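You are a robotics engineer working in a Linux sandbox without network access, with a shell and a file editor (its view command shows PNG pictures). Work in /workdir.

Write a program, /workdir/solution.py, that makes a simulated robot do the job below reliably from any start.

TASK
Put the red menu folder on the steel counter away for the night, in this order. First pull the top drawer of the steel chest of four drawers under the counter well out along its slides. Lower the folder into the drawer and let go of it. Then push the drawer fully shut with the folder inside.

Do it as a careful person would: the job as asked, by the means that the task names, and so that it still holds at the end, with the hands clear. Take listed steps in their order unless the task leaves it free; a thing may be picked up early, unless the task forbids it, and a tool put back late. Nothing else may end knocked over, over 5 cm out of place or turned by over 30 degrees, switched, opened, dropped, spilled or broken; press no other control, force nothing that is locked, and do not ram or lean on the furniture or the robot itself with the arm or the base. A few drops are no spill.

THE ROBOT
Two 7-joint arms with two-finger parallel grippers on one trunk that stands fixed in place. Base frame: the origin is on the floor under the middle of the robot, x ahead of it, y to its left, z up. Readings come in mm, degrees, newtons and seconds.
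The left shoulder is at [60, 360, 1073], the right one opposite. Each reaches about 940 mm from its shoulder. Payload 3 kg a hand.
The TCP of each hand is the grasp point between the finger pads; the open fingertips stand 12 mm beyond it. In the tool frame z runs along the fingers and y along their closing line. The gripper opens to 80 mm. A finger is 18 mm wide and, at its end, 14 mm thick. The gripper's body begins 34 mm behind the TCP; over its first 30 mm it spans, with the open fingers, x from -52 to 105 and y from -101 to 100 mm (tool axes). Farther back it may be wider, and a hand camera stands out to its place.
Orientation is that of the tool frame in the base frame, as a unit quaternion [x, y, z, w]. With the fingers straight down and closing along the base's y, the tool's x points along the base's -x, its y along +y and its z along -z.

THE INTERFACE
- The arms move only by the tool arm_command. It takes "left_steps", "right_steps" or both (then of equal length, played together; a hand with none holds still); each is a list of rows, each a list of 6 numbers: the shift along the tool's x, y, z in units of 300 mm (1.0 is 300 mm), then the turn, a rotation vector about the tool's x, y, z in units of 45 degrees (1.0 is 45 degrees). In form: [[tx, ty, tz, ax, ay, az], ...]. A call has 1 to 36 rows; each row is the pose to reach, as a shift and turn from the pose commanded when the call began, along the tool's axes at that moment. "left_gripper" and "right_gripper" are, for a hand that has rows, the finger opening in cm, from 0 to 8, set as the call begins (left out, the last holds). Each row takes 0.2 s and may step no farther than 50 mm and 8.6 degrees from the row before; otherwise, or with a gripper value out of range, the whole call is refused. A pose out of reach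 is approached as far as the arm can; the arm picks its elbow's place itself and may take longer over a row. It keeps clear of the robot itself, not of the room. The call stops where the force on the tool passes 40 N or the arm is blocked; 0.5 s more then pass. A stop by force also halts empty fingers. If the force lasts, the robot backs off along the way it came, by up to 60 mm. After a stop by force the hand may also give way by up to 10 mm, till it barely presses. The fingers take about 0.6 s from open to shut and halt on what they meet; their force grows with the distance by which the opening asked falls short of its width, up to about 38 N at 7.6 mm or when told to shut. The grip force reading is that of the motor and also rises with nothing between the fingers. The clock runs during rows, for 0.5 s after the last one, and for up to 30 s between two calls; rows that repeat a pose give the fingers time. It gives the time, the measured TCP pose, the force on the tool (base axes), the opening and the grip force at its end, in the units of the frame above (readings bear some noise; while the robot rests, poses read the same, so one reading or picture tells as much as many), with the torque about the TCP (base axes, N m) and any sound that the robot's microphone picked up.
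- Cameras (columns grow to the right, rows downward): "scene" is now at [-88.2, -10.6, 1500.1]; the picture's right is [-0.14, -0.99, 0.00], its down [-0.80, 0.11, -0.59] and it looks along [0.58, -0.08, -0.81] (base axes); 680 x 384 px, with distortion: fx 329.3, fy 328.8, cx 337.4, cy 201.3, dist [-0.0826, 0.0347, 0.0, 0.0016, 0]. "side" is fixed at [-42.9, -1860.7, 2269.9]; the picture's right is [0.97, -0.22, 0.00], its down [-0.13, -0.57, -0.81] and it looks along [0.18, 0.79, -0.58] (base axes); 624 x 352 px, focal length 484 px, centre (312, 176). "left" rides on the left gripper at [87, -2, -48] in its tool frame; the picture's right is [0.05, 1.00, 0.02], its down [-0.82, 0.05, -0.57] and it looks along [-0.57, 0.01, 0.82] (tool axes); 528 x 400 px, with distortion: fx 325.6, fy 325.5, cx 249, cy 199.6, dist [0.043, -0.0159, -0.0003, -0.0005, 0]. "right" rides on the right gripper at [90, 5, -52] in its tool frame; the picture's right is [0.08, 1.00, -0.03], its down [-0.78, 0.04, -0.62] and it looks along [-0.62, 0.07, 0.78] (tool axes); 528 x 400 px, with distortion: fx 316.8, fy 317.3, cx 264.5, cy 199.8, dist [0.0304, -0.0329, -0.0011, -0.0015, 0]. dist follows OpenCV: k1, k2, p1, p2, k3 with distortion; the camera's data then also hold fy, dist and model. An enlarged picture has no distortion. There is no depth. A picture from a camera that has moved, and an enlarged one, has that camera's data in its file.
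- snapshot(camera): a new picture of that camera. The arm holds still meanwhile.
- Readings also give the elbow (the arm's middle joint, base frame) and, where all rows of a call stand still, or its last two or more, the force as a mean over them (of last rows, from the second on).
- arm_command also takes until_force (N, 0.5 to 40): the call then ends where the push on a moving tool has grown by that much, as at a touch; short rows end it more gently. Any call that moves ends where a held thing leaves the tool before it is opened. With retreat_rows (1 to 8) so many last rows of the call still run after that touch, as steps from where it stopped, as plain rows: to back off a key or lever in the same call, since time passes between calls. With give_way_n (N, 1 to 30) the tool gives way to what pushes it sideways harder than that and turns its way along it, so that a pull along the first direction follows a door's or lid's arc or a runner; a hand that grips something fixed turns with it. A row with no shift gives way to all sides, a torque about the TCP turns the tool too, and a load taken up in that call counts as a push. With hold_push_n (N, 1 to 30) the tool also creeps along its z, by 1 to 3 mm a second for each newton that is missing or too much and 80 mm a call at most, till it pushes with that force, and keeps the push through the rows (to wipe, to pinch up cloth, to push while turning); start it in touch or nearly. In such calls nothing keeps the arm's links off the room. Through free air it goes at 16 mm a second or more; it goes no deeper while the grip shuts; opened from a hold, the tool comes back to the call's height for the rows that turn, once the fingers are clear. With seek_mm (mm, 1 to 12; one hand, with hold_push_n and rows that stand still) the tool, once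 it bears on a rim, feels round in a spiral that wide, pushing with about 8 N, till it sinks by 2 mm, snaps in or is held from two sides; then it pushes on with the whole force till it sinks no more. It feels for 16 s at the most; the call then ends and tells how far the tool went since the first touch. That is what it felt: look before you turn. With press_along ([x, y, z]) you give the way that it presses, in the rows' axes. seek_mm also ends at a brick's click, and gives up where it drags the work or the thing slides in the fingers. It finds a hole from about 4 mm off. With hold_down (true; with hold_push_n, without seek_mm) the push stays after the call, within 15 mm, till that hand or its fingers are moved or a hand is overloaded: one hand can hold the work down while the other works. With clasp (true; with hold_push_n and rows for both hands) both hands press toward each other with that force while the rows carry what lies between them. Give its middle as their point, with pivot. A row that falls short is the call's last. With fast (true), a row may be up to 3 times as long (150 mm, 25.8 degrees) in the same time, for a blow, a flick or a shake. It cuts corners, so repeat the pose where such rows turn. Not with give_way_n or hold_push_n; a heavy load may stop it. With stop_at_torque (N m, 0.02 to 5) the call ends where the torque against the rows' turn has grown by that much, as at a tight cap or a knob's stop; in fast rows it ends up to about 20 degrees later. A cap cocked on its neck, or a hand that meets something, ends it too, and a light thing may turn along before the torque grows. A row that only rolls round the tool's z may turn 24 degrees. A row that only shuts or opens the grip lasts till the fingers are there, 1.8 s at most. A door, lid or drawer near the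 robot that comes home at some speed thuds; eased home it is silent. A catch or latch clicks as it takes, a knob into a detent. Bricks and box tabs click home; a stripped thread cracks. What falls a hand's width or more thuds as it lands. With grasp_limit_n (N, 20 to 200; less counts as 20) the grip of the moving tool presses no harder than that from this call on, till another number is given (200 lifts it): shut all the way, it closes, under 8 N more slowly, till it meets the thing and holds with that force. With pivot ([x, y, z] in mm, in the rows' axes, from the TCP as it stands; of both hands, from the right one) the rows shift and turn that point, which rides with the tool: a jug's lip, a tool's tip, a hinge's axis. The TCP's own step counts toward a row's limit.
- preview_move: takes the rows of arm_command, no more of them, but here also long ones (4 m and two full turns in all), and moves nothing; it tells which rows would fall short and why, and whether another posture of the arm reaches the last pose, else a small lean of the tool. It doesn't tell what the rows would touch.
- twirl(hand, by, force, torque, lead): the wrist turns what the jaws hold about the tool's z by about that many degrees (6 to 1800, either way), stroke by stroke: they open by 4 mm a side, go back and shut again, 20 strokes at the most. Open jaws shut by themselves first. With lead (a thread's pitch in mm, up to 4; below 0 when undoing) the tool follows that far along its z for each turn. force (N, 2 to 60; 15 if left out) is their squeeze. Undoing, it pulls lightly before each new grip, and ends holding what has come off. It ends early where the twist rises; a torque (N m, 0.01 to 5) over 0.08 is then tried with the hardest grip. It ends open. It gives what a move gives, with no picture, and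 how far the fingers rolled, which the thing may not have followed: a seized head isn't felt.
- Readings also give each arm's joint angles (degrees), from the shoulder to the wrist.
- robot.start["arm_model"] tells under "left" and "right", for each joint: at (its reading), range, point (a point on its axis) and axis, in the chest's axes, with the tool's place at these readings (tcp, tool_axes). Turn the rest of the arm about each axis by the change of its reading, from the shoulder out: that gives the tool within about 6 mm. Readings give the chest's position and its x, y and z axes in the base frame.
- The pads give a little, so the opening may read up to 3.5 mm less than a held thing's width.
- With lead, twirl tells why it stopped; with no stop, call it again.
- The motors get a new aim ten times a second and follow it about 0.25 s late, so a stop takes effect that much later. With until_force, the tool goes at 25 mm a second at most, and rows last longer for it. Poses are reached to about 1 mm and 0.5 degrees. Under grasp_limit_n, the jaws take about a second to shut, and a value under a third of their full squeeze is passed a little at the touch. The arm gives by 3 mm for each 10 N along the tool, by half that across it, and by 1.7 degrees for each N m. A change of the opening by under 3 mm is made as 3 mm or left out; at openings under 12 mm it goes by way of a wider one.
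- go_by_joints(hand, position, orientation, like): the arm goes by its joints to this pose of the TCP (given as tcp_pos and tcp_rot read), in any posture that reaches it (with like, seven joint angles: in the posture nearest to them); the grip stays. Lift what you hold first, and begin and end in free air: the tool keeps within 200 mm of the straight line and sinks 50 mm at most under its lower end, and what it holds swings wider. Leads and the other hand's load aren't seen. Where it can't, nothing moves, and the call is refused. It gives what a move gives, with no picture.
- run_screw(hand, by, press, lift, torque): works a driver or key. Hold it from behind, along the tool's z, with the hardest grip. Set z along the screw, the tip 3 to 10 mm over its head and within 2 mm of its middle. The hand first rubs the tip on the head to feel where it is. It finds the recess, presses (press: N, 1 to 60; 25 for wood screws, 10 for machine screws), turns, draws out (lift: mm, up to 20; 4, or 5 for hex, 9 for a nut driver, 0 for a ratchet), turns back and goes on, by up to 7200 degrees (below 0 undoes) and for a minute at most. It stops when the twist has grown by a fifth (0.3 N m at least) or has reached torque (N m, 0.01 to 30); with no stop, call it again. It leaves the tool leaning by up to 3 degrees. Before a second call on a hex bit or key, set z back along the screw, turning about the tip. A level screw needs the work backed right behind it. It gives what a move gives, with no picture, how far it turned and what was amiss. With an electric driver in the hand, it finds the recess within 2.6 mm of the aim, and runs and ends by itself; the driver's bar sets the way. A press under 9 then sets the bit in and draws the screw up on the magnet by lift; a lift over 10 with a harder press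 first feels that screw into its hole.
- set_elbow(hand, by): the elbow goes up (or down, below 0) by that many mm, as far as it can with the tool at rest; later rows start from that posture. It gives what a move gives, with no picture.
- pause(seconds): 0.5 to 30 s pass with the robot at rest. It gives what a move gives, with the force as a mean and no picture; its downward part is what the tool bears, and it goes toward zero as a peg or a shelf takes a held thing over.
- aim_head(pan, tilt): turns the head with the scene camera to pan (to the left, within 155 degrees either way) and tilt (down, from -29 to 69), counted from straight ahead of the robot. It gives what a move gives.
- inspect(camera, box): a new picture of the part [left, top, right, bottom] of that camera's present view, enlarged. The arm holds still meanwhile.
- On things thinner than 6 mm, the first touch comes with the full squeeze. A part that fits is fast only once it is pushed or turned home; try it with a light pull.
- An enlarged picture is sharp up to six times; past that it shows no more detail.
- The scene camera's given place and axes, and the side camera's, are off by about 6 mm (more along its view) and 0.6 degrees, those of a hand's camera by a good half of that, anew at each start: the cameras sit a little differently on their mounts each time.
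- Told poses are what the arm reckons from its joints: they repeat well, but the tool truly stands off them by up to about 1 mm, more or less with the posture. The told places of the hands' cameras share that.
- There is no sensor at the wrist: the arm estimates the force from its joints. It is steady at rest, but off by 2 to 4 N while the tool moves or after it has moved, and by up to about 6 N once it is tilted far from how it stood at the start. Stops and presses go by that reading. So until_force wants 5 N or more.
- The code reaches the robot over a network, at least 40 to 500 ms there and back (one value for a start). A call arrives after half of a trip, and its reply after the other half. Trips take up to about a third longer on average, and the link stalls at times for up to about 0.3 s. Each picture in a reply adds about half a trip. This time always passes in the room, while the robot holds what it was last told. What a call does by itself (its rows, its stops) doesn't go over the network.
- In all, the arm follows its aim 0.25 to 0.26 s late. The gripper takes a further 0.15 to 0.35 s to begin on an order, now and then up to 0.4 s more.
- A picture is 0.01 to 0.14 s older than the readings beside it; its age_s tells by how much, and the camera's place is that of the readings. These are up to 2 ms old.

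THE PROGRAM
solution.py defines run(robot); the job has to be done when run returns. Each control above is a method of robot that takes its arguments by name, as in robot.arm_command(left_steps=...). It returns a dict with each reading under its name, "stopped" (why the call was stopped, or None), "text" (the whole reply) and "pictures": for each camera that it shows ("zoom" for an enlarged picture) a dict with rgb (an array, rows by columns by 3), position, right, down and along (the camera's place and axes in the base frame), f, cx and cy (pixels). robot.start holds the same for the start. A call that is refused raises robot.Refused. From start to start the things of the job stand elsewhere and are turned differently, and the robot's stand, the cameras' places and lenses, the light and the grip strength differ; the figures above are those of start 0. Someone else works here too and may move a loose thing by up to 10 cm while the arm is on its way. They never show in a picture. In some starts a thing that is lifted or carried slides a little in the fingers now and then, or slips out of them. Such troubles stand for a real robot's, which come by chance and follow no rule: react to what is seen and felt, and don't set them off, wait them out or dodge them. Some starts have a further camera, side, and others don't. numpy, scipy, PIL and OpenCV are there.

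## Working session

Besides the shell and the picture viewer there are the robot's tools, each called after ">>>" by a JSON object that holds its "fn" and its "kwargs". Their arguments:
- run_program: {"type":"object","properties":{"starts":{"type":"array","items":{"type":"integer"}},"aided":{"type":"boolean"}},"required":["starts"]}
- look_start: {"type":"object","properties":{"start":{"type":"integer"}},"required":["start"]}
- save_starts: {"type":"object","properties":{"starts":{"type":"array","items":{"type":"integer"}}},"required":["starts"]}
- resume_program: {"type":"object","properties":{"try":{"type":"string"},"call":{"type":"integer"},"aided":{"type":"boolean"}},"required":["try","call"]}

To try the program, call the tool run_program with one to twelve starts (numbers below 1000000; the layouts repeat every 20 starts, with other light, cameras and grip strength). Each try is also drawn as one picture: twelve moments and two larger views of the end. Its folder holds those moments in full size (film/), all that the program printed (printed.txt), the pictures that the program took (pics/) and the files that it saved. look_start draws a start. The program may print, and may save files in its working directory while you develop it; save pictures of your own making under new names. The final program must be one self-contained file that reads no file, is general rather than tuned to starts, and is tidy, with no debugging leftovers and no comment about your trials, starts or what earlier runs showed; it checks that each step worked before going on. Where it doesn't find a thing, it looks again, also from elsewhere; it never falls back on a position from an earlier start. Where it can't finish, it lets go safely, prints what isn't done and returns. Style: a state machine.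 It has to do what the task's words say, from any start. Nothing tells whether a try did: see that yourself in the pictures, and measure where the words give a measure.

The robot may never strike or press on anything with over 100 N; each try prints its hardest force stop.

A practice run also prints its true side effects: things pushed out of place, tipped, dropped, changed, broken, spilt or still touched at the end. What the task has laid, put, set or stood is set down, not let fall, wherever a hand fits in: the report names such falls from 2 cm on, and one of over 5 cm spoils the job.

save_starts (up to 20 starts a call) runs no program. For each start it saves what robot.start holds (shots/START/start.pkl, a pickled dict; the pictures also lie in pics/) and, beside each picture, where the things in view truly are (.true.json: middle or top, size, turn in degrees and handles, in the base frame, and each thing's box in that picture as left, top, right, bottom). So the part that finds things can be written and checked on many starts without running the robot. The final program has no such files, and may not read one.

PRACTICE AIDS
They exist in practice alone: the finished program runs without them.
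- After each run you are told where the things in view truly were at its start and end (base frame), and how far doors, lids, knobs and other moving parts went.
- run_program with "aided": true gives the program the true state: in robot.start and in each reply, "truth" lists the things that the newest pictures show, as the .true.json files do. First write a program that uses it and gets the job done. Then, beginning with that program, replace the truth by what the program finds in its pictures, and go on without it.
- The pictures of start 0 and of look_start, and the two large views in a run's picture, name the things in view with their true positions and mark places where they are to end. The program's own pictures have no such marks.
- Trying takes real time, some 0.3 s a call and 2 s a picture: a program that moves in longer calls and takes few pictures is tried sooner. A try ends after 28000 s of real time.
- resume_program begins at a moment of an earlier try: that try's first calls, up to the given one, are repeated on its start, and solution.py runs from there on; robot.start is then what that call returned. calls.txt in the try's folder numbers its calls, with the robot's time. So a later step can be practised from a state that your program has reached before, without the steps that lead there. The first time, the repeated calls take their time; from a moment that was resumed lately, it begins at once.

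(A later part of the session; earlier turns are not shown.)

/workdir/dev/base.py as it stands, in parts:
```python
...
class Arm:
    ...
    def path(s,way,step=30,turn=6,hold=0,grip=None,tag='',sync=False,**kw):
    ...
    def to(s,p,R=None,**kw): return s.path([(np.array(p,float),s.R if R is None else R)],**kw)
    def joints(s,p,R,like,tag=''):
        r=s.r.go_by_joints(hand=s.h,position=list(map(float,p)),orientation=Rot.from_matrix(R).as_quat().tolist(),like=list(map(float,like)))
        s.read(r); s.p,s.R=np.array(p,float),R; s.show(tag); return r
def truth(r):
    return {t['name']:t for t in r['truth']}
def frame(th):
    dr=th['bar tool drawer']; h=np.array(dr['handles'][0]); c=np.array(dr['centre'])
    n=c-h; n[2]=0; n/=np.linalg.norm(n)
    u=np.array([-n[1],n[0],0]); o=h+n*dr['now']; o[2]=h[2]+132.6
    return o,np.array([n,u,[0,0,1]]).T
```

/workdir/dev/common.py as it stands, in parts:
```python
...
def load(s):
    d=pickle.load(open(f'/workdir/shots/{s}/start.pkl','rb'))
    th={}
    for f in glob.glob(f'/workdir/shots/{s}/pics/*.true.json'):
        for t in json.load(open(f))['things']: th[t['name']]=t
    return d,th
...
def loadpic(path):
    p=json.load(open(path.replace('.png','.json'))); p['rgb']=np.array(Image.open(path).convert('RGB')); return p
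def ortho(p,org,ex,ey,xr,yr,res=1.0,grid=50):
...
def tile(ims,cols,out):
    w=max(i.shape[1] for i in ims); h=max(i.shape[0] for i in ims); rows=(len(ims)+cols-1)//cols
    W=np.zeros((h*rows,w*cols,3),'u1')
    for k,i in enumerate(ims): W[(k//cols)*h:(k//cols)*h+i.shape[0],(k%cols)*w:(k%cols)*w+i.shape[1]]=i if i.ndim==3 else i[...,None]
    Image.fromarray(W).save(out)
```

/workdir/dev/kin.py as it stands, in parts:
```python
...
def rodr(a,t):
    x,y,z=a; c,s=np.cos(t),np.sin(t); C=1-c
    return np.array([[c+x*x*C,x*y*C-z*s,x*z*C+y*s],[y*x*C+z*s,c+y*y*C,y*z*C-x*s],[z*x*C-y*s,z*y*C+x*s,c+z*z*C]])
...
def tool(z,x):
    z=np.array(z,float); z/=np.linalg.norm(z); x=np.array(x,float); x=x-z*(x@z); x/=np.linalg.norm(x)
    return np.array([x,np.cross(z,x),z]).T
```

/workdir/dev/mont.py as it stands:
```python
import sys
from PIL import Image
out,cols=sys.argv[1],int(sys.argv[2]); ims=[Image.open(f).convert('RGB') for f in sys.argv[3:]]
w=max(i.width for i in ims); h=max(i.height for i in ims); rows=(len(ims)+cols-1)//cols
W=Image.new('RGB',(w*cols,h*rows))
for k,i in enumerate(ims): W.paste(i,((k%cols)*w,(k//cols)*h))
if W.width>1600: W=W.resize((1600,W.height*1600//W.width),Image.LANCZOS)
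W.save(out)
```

>>> {"fn": "resume_program", "kwargs": {"try": "005_start0", "call": 40, "aided": true}}

```text
start 0: the program ran to its end; ended at 92 s after 25 calls; force stops 0; side effects: menu folder was dropped, not set down; menu folder was let fall 5 cm into its place; picture: runs/006_start0/film.png
truly, at the start (base frame, mm): bar tool drawer middle [827.0, 85.0, 704.0], slid to 26.9 (shut 0.0, open 484.0); menu folder middle [761.0, -19.0, 871.0], turned 5.0 degrees; highball glass middle [736.0, -253.0, 933.0], turned -79.0 degrees; polisher's switch middle [667.0, 203.0, 903.0], turned to -0.0 degrees (shut 0.0, open 50.0); tumbler middle [820.0, -296.0, 913.0], turned 130.0 degrees; beer glass middle [762.0, -413.0, 935.0], turned 77.0 degrees; polishing brush middle [792.0, 213.0, 1034.0], turned to 0.0 degrees (shut 0.0, open 360.0); glasswasher power switch middle [698.0, -304.0, 767.0], turned to 50.0 degrees (shut 0.0, open 50.0); glasswasher programme dial middle [711.0, -404.0, 760.0], turned to -0.0 degrees (shut 0.0, open 90.0); orange middle [805.0, -548.0, 895.0], turned 104.0 degrees
truly, at the end (base frame, mm): bar tool drawer middle [452.0, 55.0, 704.0], slid to 403.4 (shut 0.0, open 484.0); menu folder middle [583.0, 26.0, 668.0], turned 6.0 degrees; bar tool drawer top [565.0, 64.0, 658.0], turned -85.0 degrees; polisher's switch middle [667.0, 203.0, 903.0], turned to -0.0 degrees (shut 0.0, open 50.0); highball glass middle [736.0, -253.0, 933.0], turned -79.0 degrees; polishing brush middle [792.0, 213.0, 1034.0], turned to 0.0 degrees (shut 0.0, open 360.0); bottle opener middle [454.0, 268.0, 659.0], turned -85.0 degrees
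truly, parts that move: bar tool drawer slides from 0 (shut) to 484 (open) mm: 26.9 at the start, 26.9 to 403.4 on the way, 403.4 at the end; polisher's switch turns from 0 (shut) to 50 (open) degrees: -0 at the start, -0 to -0 on the way, -0 at the end; polishing brush turns from 0 (shut) to 360 (open) degrees: 0 at the start, 0 to 0 on the way, 0 at the end; glasswasher power switch turns from 0 (shut) to 50 (open) degrees: 50 at the start, 50 to 50 on the way, 50 at the end; glasswasher programme dial turns from 0 (shut) to 90 (open) degrees: -0 at the start, -0 to -0 on the way, -0 at the end; lid of the olive well turns from 0 (shut) to 95 (open) degrees: -0 at the start, -0 to -0 on the way, -0 at the end; lid of the cherry well turns from 0 (shut) to 95 (open) degrees: -0 at the start, -0 to -0 on the way, -0 at the end; coaster drawer slides from 0 (shut) to 484 (open) mm: 0 at the start, 0 to 0 on the way, 0 at the end
top None [] []
    in [(array([-17., -40., -98.]), 5.0, 28, [682.0, 842.0])]
low right t 72.3 p [534.6  21.3 800.8] err [ 0.7  0.1 -0. ] 0.4 F [-3.2  2.2 -2.1] T [-46.  73. -40.] w 20.5 gf 38.4 q [  33.   35.   13.  124. -130.   52.   66.] stop None [] []
    low [(array([  11.,  -40., -115.]), 5.0, 27, [667.0, 823.0])]
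down right t 74.4 p [534.9  22.1 788.1] err [1.  0.9 0.3] 0.7 F [-1.8  2.1 -2. ] T [-34.  48. -13.] w 20.5 gf 37.9 q [  33.   37.   13.  123. -130.   54.   66.] stop None [] []
    down [(array([  11.,  -39., -126.]), 5.0, 27, [658.0, 810.0])]
open right t 77.0 p [535.2  22.1 787.8] err [ 1.3  0.9 -0. ] 0.5 F [-1.6  2.7 -3. ] T [-22.  53. -54.] w 79.9 gf 0.8 q [  33.   37.   13.  123. -130.   53.   66.] stop None [] []
    open [(array([   4.,  -39., -141.]), 5.0, 20, [658.0, 781.0])]
lower right t 79.7 p [531.3  21.6 728.3] err [ 1.4  0.7 -0.4] 0.3 F [-2.1  2.2  0.1] T [-45.  36. -21.] w 79.9 gf 0.5 q [  28.   44.   12.  113. -116.   30.   50.] stop None [] []
    l1 [(array([  -3.,  -40., -166.]), 5.0, 10, [658.0, 730.0])]
lower right t 81.6 p [533.   22.2 700.9] err [ 1.9  1.2 -0.1] 0.3 F [-1.2  1.3  0.9] T [-30.  56. -26.] w 79.9 gf 0.8 q [  25.   49.   12.  109. -103.   22.   34.] stop None [] []
    l2 [(array([  -4.,  -39., -177.]), 5.0, 6, [658.0, 708.0])]
back right t 83.5 p [522.8  21.7 700.8] err [ 1.6  1.5 -0.2] 0.3 F [ 0.4  1.7 -2.3] T [-26.  35. -31.] w 79.9 gf 0.0 q [  25.   48.   12.  110. -104.   23.   36.] stop None [] []
    b [(array([ -13.,  -39., -177.]), 5.0, 6, [658.0, 708.0])]
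back right t 85.3 p [512.5  20.3 701. ] err [1.3 0.9 0. ] 0.3 F [-0.7  2.4 -0.1] T [-30.  32. -19.] w 79.9 gf 0.2 q [  26.   47.   13.  112. -106.   23.   38.] stop None [] []
    b [(array([ -23.,  -39., -177.]), 5.0, 6, [658.0, 708.0])]
back right t 86.9 p [503.   19.3 700.9] err [ 1.8  0.7 -0.1] 0.3 F [-0.1 -0.1 -1.7] T [ -2.  37. -23.] w 79.9 gf 0.6 q [  26.   46.   13.  113. -106.   24.   40.] stop None [] []
    b [(array([ -33.,  -38., -177.]), 5.0, 6, [658.0, 708.0])]
back right t 88.6 p [492.6  19.  700.4] err [ 1.3  1.2 -0.6] 0.3 F [-0.2  1.3 -1.9] T [-31.  28. -15.] w 79.9 gf 0.1 q [  26.   46.   13.  115. -107.   24.   42.] stop None [] []
    b [(array([ -43.,  -38., -178.]), 5.0, 6, [658.0, 707.0])]
up right t 91.4 p [491.6  17.3 950.5] err [ 0.3 -0.5 -0.5] 0.6 F [-1.8  0.8  0.4] T [-16.  17. -27.] w 79.9 gf 0.0 q [  8.  10.  33. 131. -38.  28. -22.] stop None [] []
    up [(array([ -49.,  -39., -192.]), 6.0, 0, [658.0, 678.0])]
```

```bash
cd /workdir; ls runs/006_start0/pics/*right.png; cat > dev/a4.py <<'E'
from common import *; from kin import *
import glob
a=np.radians(4.6); n=np.array([np.cos(a),np.sin(a),0]); z=np.array([0,0,1.]); u=np.cross(z,n)
f=sorted(glob.glob('/workdir/runs/006_start0/pics/*_right.png'))[-3:]
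ims=[]
for fn,t,p in zip(f,(27,60,60),([535.2,22.1,787.8],[533,22.2,700.9],[492.6,19,700.4])):
    t=np.radians(t); R=tool(n*np.cos(t)-z*np.sin(t),-u); P=loadpic(fn)
    ims.append(P['rgb'])
    if len(ims)==1: im=ortho(P,np.array(p)+R[:,0]*9,R[:,1],R[:,2],(-70,70),(30,-50),0.25,10)
tile(ims+[im],2,'/workdir/pics/a.png')
E
cd dev; python3 a4.py
```

```text
runs/006_start0/pics/053_right.png
runs/006_start0/pics/064_right.png
runs/006_start0/pics/069_right.png
runs/006_start0/pics/080_right.png
```

View /workdir/pics/a.png

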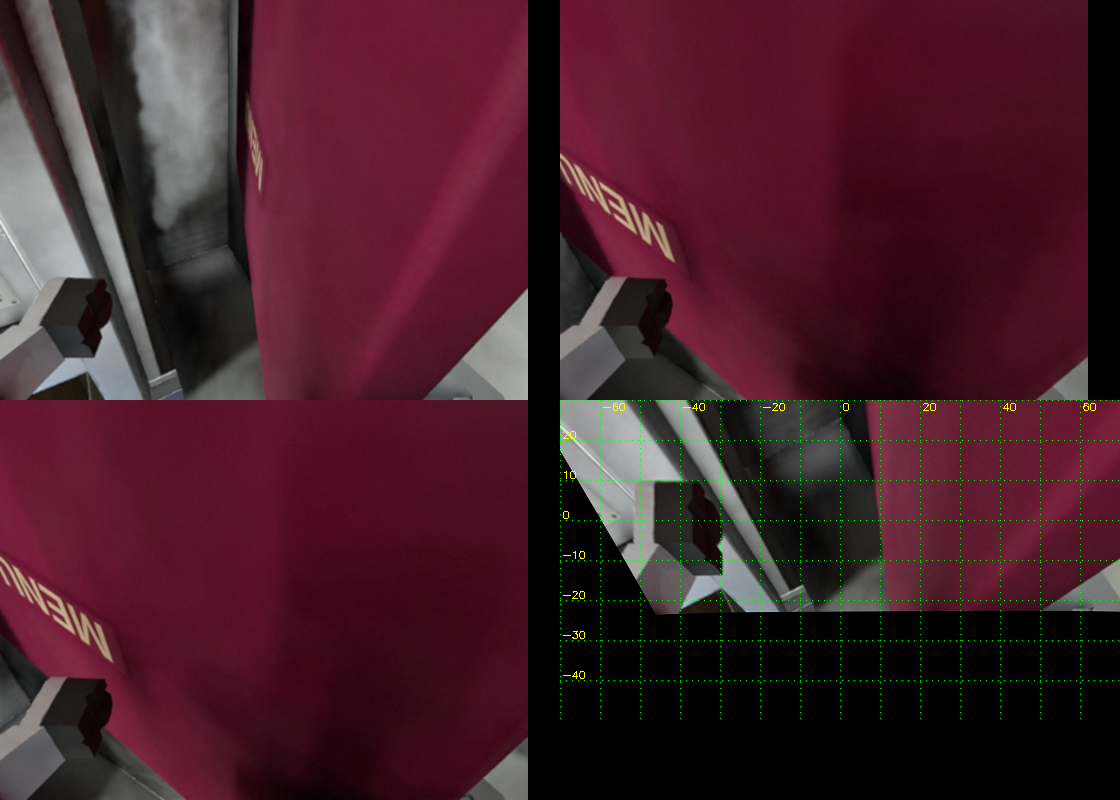

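```bash
cd /workdir; cat > dev/e5.py <<'E'
def run(robot):
    a=np.radians(4.6); n=np.array([np.cos(a),np.sin(a),0]); u=np.cross(Z,n); z=Z; o=np.array([629,69,860.]); F=np.array([n,u,z]).T
    W=lambda a,b,c:o+F@np.array([a,b,c],float)
    Rr=Arm(robot,'right')
    def ori(t,yaw=0,side=-1):
        t=np.radians(t); Y=rodr(Z,np.radians(yaw)); return Y@tool(n*np.cos(t)-z*np.sin(t),u*side)
    def tr(tag):
        r=robot.snapshot(camera='side')
        for t in r['truth']:
            if 'folder' in t['name']:
                al=np.radians(t['tilt']); 
                print('   ',tag,((np.array(t['centre'])-o)@F).round(),t['yaw'],t['tilt'],t['foot_top_z'],'edge z in tool ~%.1f'%((np.array(t['centre'])-Rr.mp)@Rr.mR[:,2]-149.5))
    Lf=299; T=21
    def held(nf,uu,zf,t,ins=27):
        R=ori(t); up=np.cross(R[:,2],u); 
        return W(nf,uu,zf)-R[:,2]*(Lf-ins)+up*T/2,R
    far=139; fl=-202
    Rr.path([held(150,-100,25,10),held(30,-100,25,30),held(-35,-60,20,45),held(-50,-40,-60,60),held(-70,-40,fl+20,75)],step=25,turn=4,tag='in'); tr('in')
    Rr.to(*held(-70,-40,fl-10,75),step=5,until_force=6,tag='down'); tr('down')
    Rr.to(Rr.p,grip=27,hold=3,tag='loosen'); tr('loose')
    Rr.to(Rr.p+Rr.R[:,2]*25,step=5,until_force=6,tag='palm'); tr('palm')
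    robot.snapshot(camera='right')
    print('L est',(Rr.mp[2]+34*np.sin(np.radians(75))-10.5*np.cos(np.radians(75))-658)/np.sin(np.radians(75)))
    Rr.to(Rr.mp-Rr.R[:,2]*32,step=8,tag='draw'); tr('drawn')
    Rr.to(Rr.p,grip=0,hold=3,tag='regrip'); tr('regrip')
    robot.snapshot(camera='right')
    nf0=(Rr.mp+Rr.mR[:,2]*(Lf-2)-np.cross(Rr.mR[:,2],u)*T/2-o)@F; print(nf0)
    Rr.path([held(np.interp(t,[26,45,75],[far,60,nf0[0]]),-40,fl,t,2) for t in np.arange(72,25,-3.5)],step=25,turn=4,tag='lay'); tr('lay')
    Rr.to(Rr.p,grip=80,hold=4,tag='open'); tr('open')
    robot.snapshot(camera='right')
    def lower(h,t):
        R=ori(t); up=np.cross(R[:,2],u); r=Lf
        C=W(far-np.sqrt(r*r-h*h),-40,fl+h)
        return C+up*40,R
    Rr.path([lower(70,36),lower(40,45)],step=8,turn=3,tag='lower'); tr('l1')
    Rr.path([lower(25,50),lower(22,60)],step=6,turn=3,tag='lower'); tr('l2')
    robot.snapshot(camera='right')
    for i in range(3):
        Rr.to(Rr.p-n*10,step=3,tag='back'); tr('b')
    robot.snapshot(camera='right')
    Rr.path([(Rr.p+z*250,ori(70))],tag='up'); tr('up')
E
cat dev/kin.py dev/base.py dev/e5.py > solution.py
```

```text
(no output)
```

>>> {"fn": "resume_program", "kwargs": {"try": "005_start0", "call": 40, "aided": true}}

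```text
start 0: the program ran to its end; ended at 101 s after 33 calls; force stops 1, the hardest at 40 N; side effects: none; picture: runs/007_start0/film.png
truly, at the start (base frame, mm): bar tool drawer middle [827.0, 85.0, 704.0], slid to 26.9 (shut 0.0, open 484.0); menu folder middle [761.0, -19.0, 871.0], turned 5.0 degrees; highball glass middle [736.0, -253.0, 933.0], turned -79.0 degrees; polisher's switch middle [667.0, 203.0, 903.0], turned to -0.0 degrees (shut 0.0, open 50.0); tumbler middle [820.0, -296.0, 913.0], turned 130.0 degrees; beer glass middle [762.0, -413.0, 935.0], turned 77.0 degrees; polishing brush middle [792.0, 213.0, 1034.0], turned to 0.0 degrees (shut 0.0, open 360.0); glasswasher power switch middle [698.0, -304.0, 767.0], turned to 50.0 degrees (shut 0.0, open 50.0); glasswasher programme dial middle [711.0, -404.0, 760.0], turned to -0.0 degrees (shut 0.0, open 90.0); orange middle [805.0, -548.0, 895.0], turned 104.0 degrees
truly, at the end (base frame, mm): bar tool drawer middle [458.0, 55.0, 704.0], slid to 397.2 (shut 0.0, open 484.0); menu folder middle [631.0, 29.0, 668.0], turned 5.0 degrees; bar tool drawer top [571.0, 65.0, 658.0], turned -85.0 degrees; polisher's switch middle [667.0, 203.0, 903.0], turned to -0.0 degrees (shut 0.0, open 50.0); highball glass middle [736.0, -253.0, 933.0], turned -79.0 degrees; polishing brush middle [792.0, 213.0, 1034.0], turned to 0.0 degrees (shut 0.0, open 360.0); bottle opener middle [460.0, 269.0, 659.0], turned -85.0 degrees
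truly, parts that move: bar tool drawer slides from 0 (shut) to 484 (open) mm: 26.9 at the start, 26.9 to 402.8 on the way, 397.2 at the end; polisher's switch turns from 0 (shut) to 50 (open) degrees: -0 at the start, -0 to -0 on the way, -0 at the end; polishing brush turns from 0 (shut) to 360 (open) degrees: 0 at the start, 0 to 0 on the way, 0 at the end; glasswasher power switch turns from 0 (shut) to 50 (open) degrees: 50 at the start, 50 to 50 on the way, 50 at the end; glasswasher programme dial turns from 0 (shut) to 90 (open) degrees: -0 at the start, -0 to -0 on the way, -0 at the end; coaster drawer slides from 0 (shut) to 484 (open) mm: 0 at the start, 0 to 0 on the way, 0 at the end
55
draw right t 78.4 p [495.4  18.  947. ] err [-0.3  0.2 -0.3] 0.0 F [-0.3  1.4 -0.1] T [-33.  22. -29.] w 27.4 gf 0.1 q [ 37.  10.   5. 129. -20.  30. -37.] stop None [] []
    drawn [-101.  -41.  -56.] 5.0 74 [658.0, 951.0] edge z in tool ~-1.9
regrip right t 80.4 p [495.4  18.  947.4] err [-0.3  0.2  0.1] 0.0 F [-0.6  1.3  0.1] T [-22.  27. -21.] w 20.5 gf 37.5 q [ 37.  10.   5. 129. -20.  30. -37.] stop None [] []
    regrip [-100.  -41.  -55.] 5.0 75 [658.0, 952.0] edge z in tool ~-2.2
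[ -69.1  -39.9 -201.9]
lay right t 84.3 p [508.9  19.9 800.2] err [0.5 0.7 0.3] 0.4 F [-3.7  1.9 -0.4] T [-35.  59.  -4.] w 20.5 gf 38.2 q [  59.   33.  -11.  126. -124.   45.   74.] stop None [] []
    lay [   8.  -40. -126.] 5.0 27 [658.0, 810.0] edge z in tool ~-2.3
open right t 86.8 p [507.9  19.6 800.1] err [-0.5  0.4  0.2] 0.3 F [-2.8  0.9 -1.9] T [-34.  42. -23.] w 79.9 gf 1.0 q [  59.   33.  -11.  126. -125.   45.   74.] stop None [] []
    open [   2.  -40. -140.] 5.0 21 [658.0, 783.0] edge z in tool ~-0.6
lower right t 89.8 p [503.3  18.6 725.8] err [-0.3 -0.2 -0.5] 0.3 F [-3.   1.1 -0.9] T [ -5.  52. -18.] w 79.9 gf 0.5 q [  51.   42.   -8.  116. -120.   26.   67.] stop None [] []
    l1 [  -3.  -40. -174.] 5.0 7 [658.0, 714.0] edge z in tool ~-32.3
lower right t 92.2 p [507.6  18.9 700.1] err [-0.5 -0.2  0.1] 0.2 F [-0.4  0.   0.6] T [-19.  32. -19.] w 79.5 gf 0.1 q [  47.   47.  -10.  111. -100.   10.   44.] stop None [] []
    l2 [  -1.  -40. -192.] 5.0 0 [658.0, 678.0] edge z in tool ~-59.9
back right t 94.1 p [497.9  17.8 700.4] err [-0.2 -0.5  0.4] 0.1 F [0.7 1.3 1.3] T [-23.  44.  -8.] w 79.5 gf 0.0 q [  48.   46.  -10.  112. -101.   11.   47.] stop None [] []
    b [  -1.  -40. -192.] 5.0 0 [658.0, 678.0] edge z in tool ~-54.7
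back right t 95.7 p [487.9  17.2 700.1] err [-0.2 -0.3  0.1] 0.1 F [ 0.2  1.2 -1. ] T [-27.  38. -33.] w 79.5 gf 0.1 q [  48.   45.  -10.  114. -103.   12.   49.] stop None [] []
    b [  -1.  -40. -192.] 5.0 0 [658.0, 678.0] edge z in tool ~-50.0
back right t 97.4 p [477.8  17.  699.9] err [-0.4  0.3 -0.1] 0.2 F [-0.5  1.5  0.2] T [-28.  36. -17.] w 79.5 gf 0.0 q [  49.   45.   -9.  115. -104.   12.   51.] stop None [] []
    b [  -1.  -40. -192.] 5.0 0 [658.0, 678.0] edge z in tool ~-45.0
up right t 100.2 p [477.8  16.8 949.4] err [-0.4  0.1 -0.6] 0.2 F [-1.   1.  -0.3] T [-29.  32. -47.] w 79.5 gf 0.0 q [ 30.   8.  12. 133. -32.  27. -26.] stop None [] []
    up [  -1.  -40. -192.] 5.0 0 [658.0, 678.0] edge z in tool ~167.4
```

```bash
cd /workdir; head -12 runs/007_start0/printed.txt | cut -c1-330
```

```text
in right t 70.8 p [504.   17.8 942.8] err [ 1.6 -0.9 -0.6] 0.7 F [-0.7  1.  -3.1] T [-37.  23. -10.] w 20.5 gf 37.6 q [ 37.  11.   4. 128. -20.  29. -37.] stop None [] []
    in [-98. -40. -35.] 7.0 75 [677.0, 974.0] edge z in tool ~-27.7
down right t 72.9 p [503.   19.4 922.3] err [0.6 0.7 8.9] 0.3 F [ 0.2  1.2 -2.4] T [-22.  20.  -9.] w 20.5 gf 38.1 q [ 38.  14.   4. 128. -22.  27. -35.] stop stopped in row 6 (right hand): the force on the tool changed by as much as was asked; the commanded pose now lies on the row's line, as far along as the tool got [] []
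    down [-98. -40. -55.] 5.0 75 [658.0, 952.0] edge z in tool ~-27.9
loosen right t 74.9 p [503.1  18.5 922.3] err [ 0.1 -0.9  0. ] 0.0 F [-1.2  0.5  0.3] T [-15. -10. -18.] w 27.4 gf 0.3 q [ 38.  14.   4. 128. -22.  27. -35.] stop None [] []
    loose [-100.  -41.  -56.] 5.0 74 [658.0, 951.0] edge z in tool ~-27.5
palm right t 76.3 p [504.1  18.5 916.4] err [-5.5 -1.4 18.2] 0.0 F [-0.9  1.3  0. ] T [-32.  15.  -8.] w 27.4 gf 0.1 q [ 38.  14.   3. 128. -22.  27. -35.] stop stopped in row 3 (right hand): the force on the tool passed its limit at 40 N (the readings are from after the stop); the commanded pose is now the measured one [] []
    palm [-100.  -41.  -56.] 5.0 74 [658.0, 951.0] edge z in tool ~-33.5
L est 298.70189849743855
draw right t 78.4 p [495.4  18.  947. ] err [-0.3  0.2 -0.3] 0.0 F [-0.3  1.4 -0.1] T [-33.  22. -29.] w 27.4 gf 0.1 q [ 37.  10.   5. 129. -20.  30. -37.] stop None [] []
    drawn [-101.  -41.  -56.] 5.0 74 [658.0, 951.0] edge z in tool ~-1.9
regrip right t 80.4 p [495.4  18.  947.4] err [-0.3  0.2  0.1] 0.0 F [-0.6  1.3  0.1] T [-22.  27. -21.] w 20.5 gf 37.5 q [ 37.  10.   5. 129. -20.  30. -37.] stop None [] []
```

```bash
cd /workdir; cat > dev/e6.py <<'E'
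def run(robot):
    th=truth(robot.start); o,F=frame(th); n,u,z=F.T
    W=lambda a,b,c:o+F@np.array([a,b,c],float)
    Rr=Arm(robot,'right'); L=Arm(robot,'left')
    def ori(t,yaw=0):
        t=np.radians(t); return rodr(Z,np.radians(yaw))@tool(n*np.sin(t)-z*np.cos(t),n)
    def tr(tag):
        r=robot.snapshot(camera='scene'); print('   ',tag,[(t['name'][:4],((np.array(t['centre'])-o)@F).round(),t['yaw']) for t in r['truth'] if 'folder' in t['name'] or 'high' in t['name']])
    L.to([400,380,1200],tag='park'); Rr.to([400,-380,1200],tag='park')
    robot.aim_head(pan=0,tilt=50); tr('0')
    Rr.joints(W(60,-130,240),ori(35),[15,10,0,100,0,55,-150],'survey')
    robot.snapshot(camera='right')
    Rr.to(W(180,-160,60),ori(25,6),tag='above')
    Rr.to(W(180,-160,25),step=2.5,until_force=6,tag='touch')
    Rr.to(Rr.p,hold=3,hold_push_n=10,press_along=(Rr.R.T@-z).tolist(),tag='press'); tr('1')
    Rr.to(Rr.p-n*50+u*8,ori(25,-6),step=5,hold_push_n=10,press_along=(Rr.R.T@-z).tolist(),tag='drag'); tr('2')
    Rr.to(Rr.p-n*50,step=5,hold_push_n=10,press_along=(Rr.R.T@-z).tolist(),tag='drag'); tr('3')
    Rr.to(Rr.p-n*40,ori(25,10),step=4,hold_push_n=10,press_along=(Rr.R.T@-z).tolist(),tag='drag'); tr('4')
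    Rr.to(Rr.p,ori(25,0),turn=1,hold_push_n=15,press_along=(Rr.R.T@-z).tolist(),tag='twist'); tr('5')
    Rr.to(Rr.p+z*50,sync=True,tag='up'); tr('6')
    Rr.to(W(60,-130,240),ori(35),tag='survey')
    robot.snapshot(camera='right')
E
cat dev/kin.py dev/base.py dev/e6.py > solution.py
```

```text
(no output)
```

>>> {"fn": "run_program", "kwargs": {"starts": [3], "aided": true}}

```text
start 3: the program ran to its end; ended at 33 s after 22 calls; force stops 0; side effects: none; picture: runs/008_start3/film.png
truly, at the start (base frame, mm): bar tool drawer middle [854.0, 28.0, 704.0], slid to 31.9 (shut 0.0, open 484.0); menu folder middle [921.0, -130.0, 870.0], turned 109.0 degrees; polisher's switch middle [695.0, 140.0, 903.0], turned to -0.0 degrees (shut 0.0, open 50.0); highball glass middle [768.0, -338.0, 932.0], turned -65.0 degrees; polishing brush middle [820.0, 155.0, 1034.0], turned to 0.0 degrees (shut 0.0, open 360.0); beer glass middle [843.0, -505.0, 935.0], turned 106.0 degrees; glasswasher power switch middle [743.0, -365.0, 767.0], turned to 50.0 degrees (shut 0.0, open 50.0)
truly, at the end (base frame, mm): bar tool drawer middle [854.0, 28.0, 704.0], slid to 31.9 (shut 0.0, open 484.0); menu folder middle [788.0, -138.0, 870.0], turned 108.0 degrees; highball glass middle [768.0, -338.0, 932.0], turned -65.0 degrees; polishing brush middle [820.0, 155.0, 1034.0], turned to 0.0 degrees (shut 0.0, open 360.0); polisher's switch middle [695.0, 140.0, 903.0], turned to -0.0 degrees (shut 0.0, open 50.0); vinegar bottle middle [1145.0, -50.0, 1211.0], turned 76.0 degrees; tumbler middle [938.0, -446.0, 912.0], turned -176.0 degrees; beer glass middle [843.0, -505.0, 935.0], turned 106.0 degrees; lid of the olive well middle [1141.0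, -71.0, 922.0], turned to -0.0 degrees (shut 0.0, open 95.0)
truly, parts that move: bar tool drawer slides from 0 (shut) to 484 (open) mm: 31.9 at the start, 31.9 to 31.9 on the way, 31.9 at the end; polisher's switch turns from 0 (shut) to 50 (open) degrees: -0 at the start, -0 to -0 on the way, -0 at the end; polishing brush turns from 0 (shut) to 360 (open) degrees: 0 at the start, 0 to 0 on the way, 0 at the end; glasswasher power switch turns from 0 (shut) to 50 (open) degrees: 50 at the start, 50 to 50 on the way, 50 at the end; lid of the olive well turns from 0 (shut) to 95 (open) degrees: -0 at the start, -0 to -0 on the way, -0 at the end; lid of the cherry well turns from 0 (shut) to 95 (open) degrees: -0 at the start, -0 to -0 on the way, -0 at the end; lid of the onion well turns from 0 (shut) to 95 (open) degrees: -0 at the start, -0 to -0 on the way, -0 at the end; glasswasher programme dial turns from 0 (shut) to 90 (open) degrees: -0 at the start, -0 to -0 on the way, -0 at the end
4 -1.9 -0.4] T [  2. -36. -11.] w 80.2 gf 0.0 q [   7.   16.   14.  106.  -25.   26. -148.] stop None [] []
above right t 14.0 p [ 858.8 -132.8  920.3] err [-0.1 -0.3  0.7] 0.2 F [-1.7  0.1 -0.7] T [ -1. -31. -26.] w 80.2 gf 0.0 q [   4.   52.   17.   72.  -23.   34. -165.] stop None [] []
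touch right t 17.0 p [ 858.8 -132.6  896.6] err [-0.1 -0.1 12. ] 0.1 F [-1.5 -0.6  0.8] T [  9. -21.  -8.] w 80.2 gf 0.0 q [   4.   54.   16.   72.  -24.   32. -164.] stop stopped in row 12 (right hand): the force on the tool changed by as much as was asked; the commanded pose now lies on the row's line, as far along as the tool got [] []
press right t 18.4 p [ 859.  -132.5  896.5] err [ 0.2  0.1 -0.1] 0.3 F [-5.1 -2.2 10.6] T [ 13. -11.  -4.] w 80.2 gf 0.1 q [   4.   54.   16.   72.  -24.   32. -164.] stop None [] []
    1 [('menu', array([ 242., -165.,   10.]), 109.0), ('high', array([  66., -354.,   72.]), -65.0)]
drag right t 21.4 p [ 809.5 -130.2  896.3] err [ 1.1  0.1 -0.2] 0.3 F [-1.3 -2.9 10.1] T [63. -1. -2.] w 79.8 gf 0.1 q [  10.   44.    8.   87.  -27.   27. -144.] stop None [] []
    2 [('menu', array([ 192., -169.,   10.]), 98.0), ('high', array([  66., -354.,   72.]), -65.0)]
drag right t 24.1 p [ 759.8 -135.3  896.3] err [-0.   0.7  0. ] 0.2 F [ 1.5 -1.5  8.9] T [ 37.   7. -12.] w 79.8 gf 0.1 q [  11.   36.    7.  100.  -30.   21. -139.] stop None [] []
    3 [('menu', array([ 142., -168.,   10.]), 98.0), ('high', array([  66., -354.,   72.]), -65.0)]
drag right t 27.1 p [ 720.4 -140.7  896.3] err [ 0.3 -0.8  0. ] 0.3 F [3.8 1.  8.2] T [ 11. -13. -33.] w 79.8 gf 0.0 q [   1.   32.   16.  111.  -30.   14. -156.] stop None [] []
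    4 [('menu', array([ 108., -157.,   10.]), 108.0), ('high', array([  66., -354.,   72.]), -65.0)]
twist right t 29.9 p [ 719.4 -140.   896.1] err [-1.   0.7 -0.2] 0.8 F [-7.6 -4.2 20.9] T [68. 16.  3.] w 79.8 gf 0.1 q [   7.   31.   10.  110.  -31.   16. -144.] stop None [] []
    5 [('menu', array([ 109., -157.,   10.]), 108.0), ('high', array([  66., -354.,   72.]), -65.0)]
up right t 31.2 p [ 719. -141.  936.] err [ -0.4  -1.  -10.1] 1.0 F [-1.7 -0.9  0.6] T [ 13. -12. -15.] w 80.2 gf 0.1 q [   5.   27.   13.  111.  -28.   21. -147.] stop None [] []
    6 [('menu', array([ 109., -157.,   10.]), 108.0), ('high', array([  66., -354.,   72.]), -65.0)]
survey right t 33.2 p [ 737.1 -116.3 1099.8] err [0.8 0.2 0.2] 0.5 F [-0.7 -0.9 -0.9] T [ 10. -29. -18.] w 80.2 gf 0.2 q [   5.   16.   16.  106.  -26.   27. -147.] stop None [] []
```

```bash
cd /workdir; P=runs/008_start3/pics; python3 dev/mont.py pics/a.png 2 $(ls $P/*_right.png | tail -2) $(ls $P/*_scene.png | sed -n '2p;4p')
```

```text
(no output)
```

View /workdir/pics/a.png

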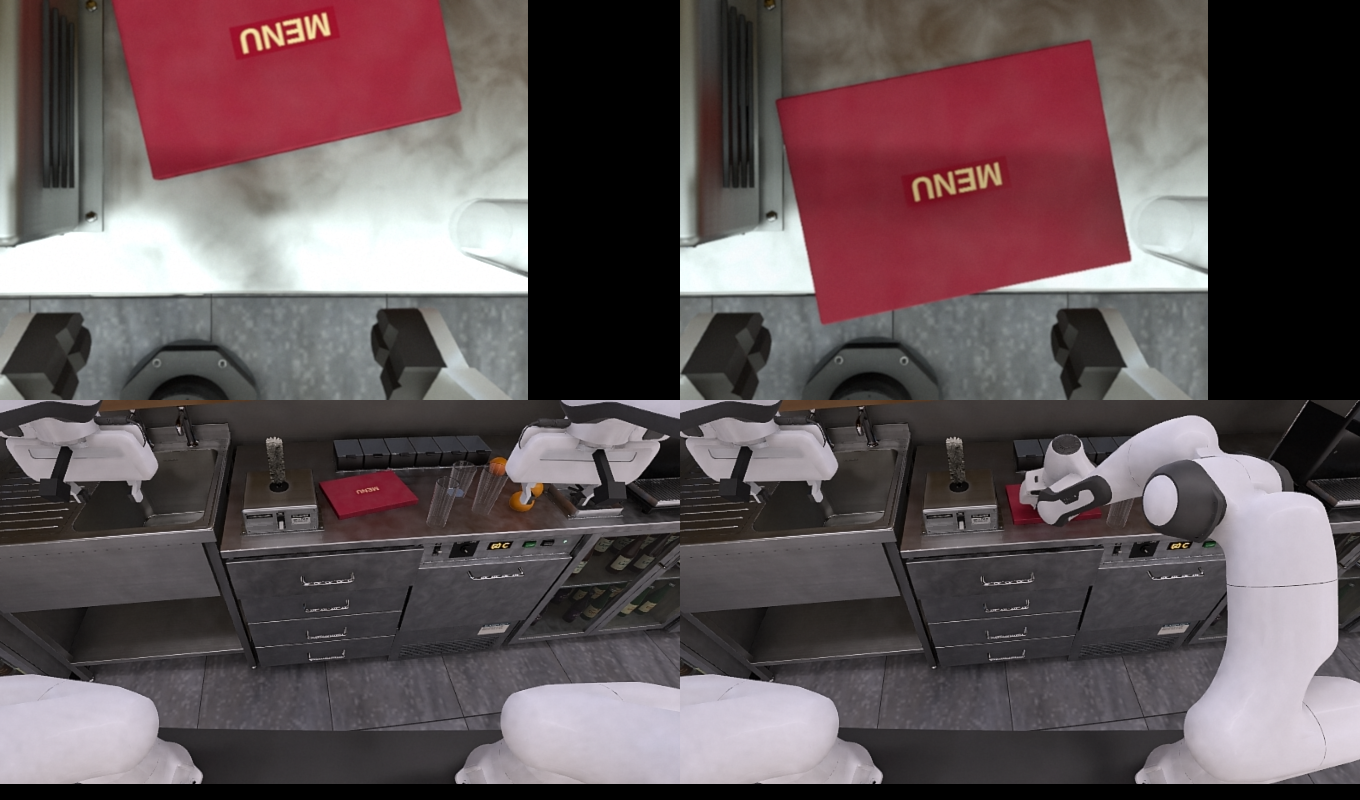

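```bash
cd /workdir; cat > dev/a5.py <<'E'
from common import *
# rectify on the handles' planes to read their shape and spacing
d,th=load(3); o,F=frame(th); n,u,z=F.T
import glob
p=loadpic(sorted(glob.glob('/workdir/runs/008_start3/pics/*_scene.png'))[1])
d,th0=load(0); o0,F0=frame(th0); n0,u0,_=F0.T
P='/workdir/runs/002_start0/pics/'
ims=[ortho(loadpic(P+'000_left.png'),o0-132.6*z-26.9*n0,u0,n0,(120,-120),(70,-40),0.5,20),
ortho(loadpic(P+'000_right.png'),o0-132.6*z-26.9*n0,u0,n0,(120,-120),(70,-40),0.5,20)]
ims+=[ortho(loadpic(P+'003_left.png'),o0,u0,z,(120,-120),(-270,-380),0.5,20),ortho(loadpic(P+'003_left.png'),o0,u0,z,(120,-120),(-450,-560),0.5,20),
ortho(loadpic(P+'003_left.png'),o0-26.9*n0,u0,z,(120,-120),(-80,-190),0.5,20),ortho(loadpic(P+'006_left.png'),o0,u0,z,(120,-120),(-270,-380),0.5,20)]
tile(ims,2,'/workdir/pics/a.png')
E
cd dev; python3 a5.py; grep -ho '"name": "[a-z ]*drawer"[^}]*' ../shots/*/pics/*.true.json | cut -c1-30 | sort | uniq -c
```

```text
    160 "name": "bar tool drawer", "ce
```

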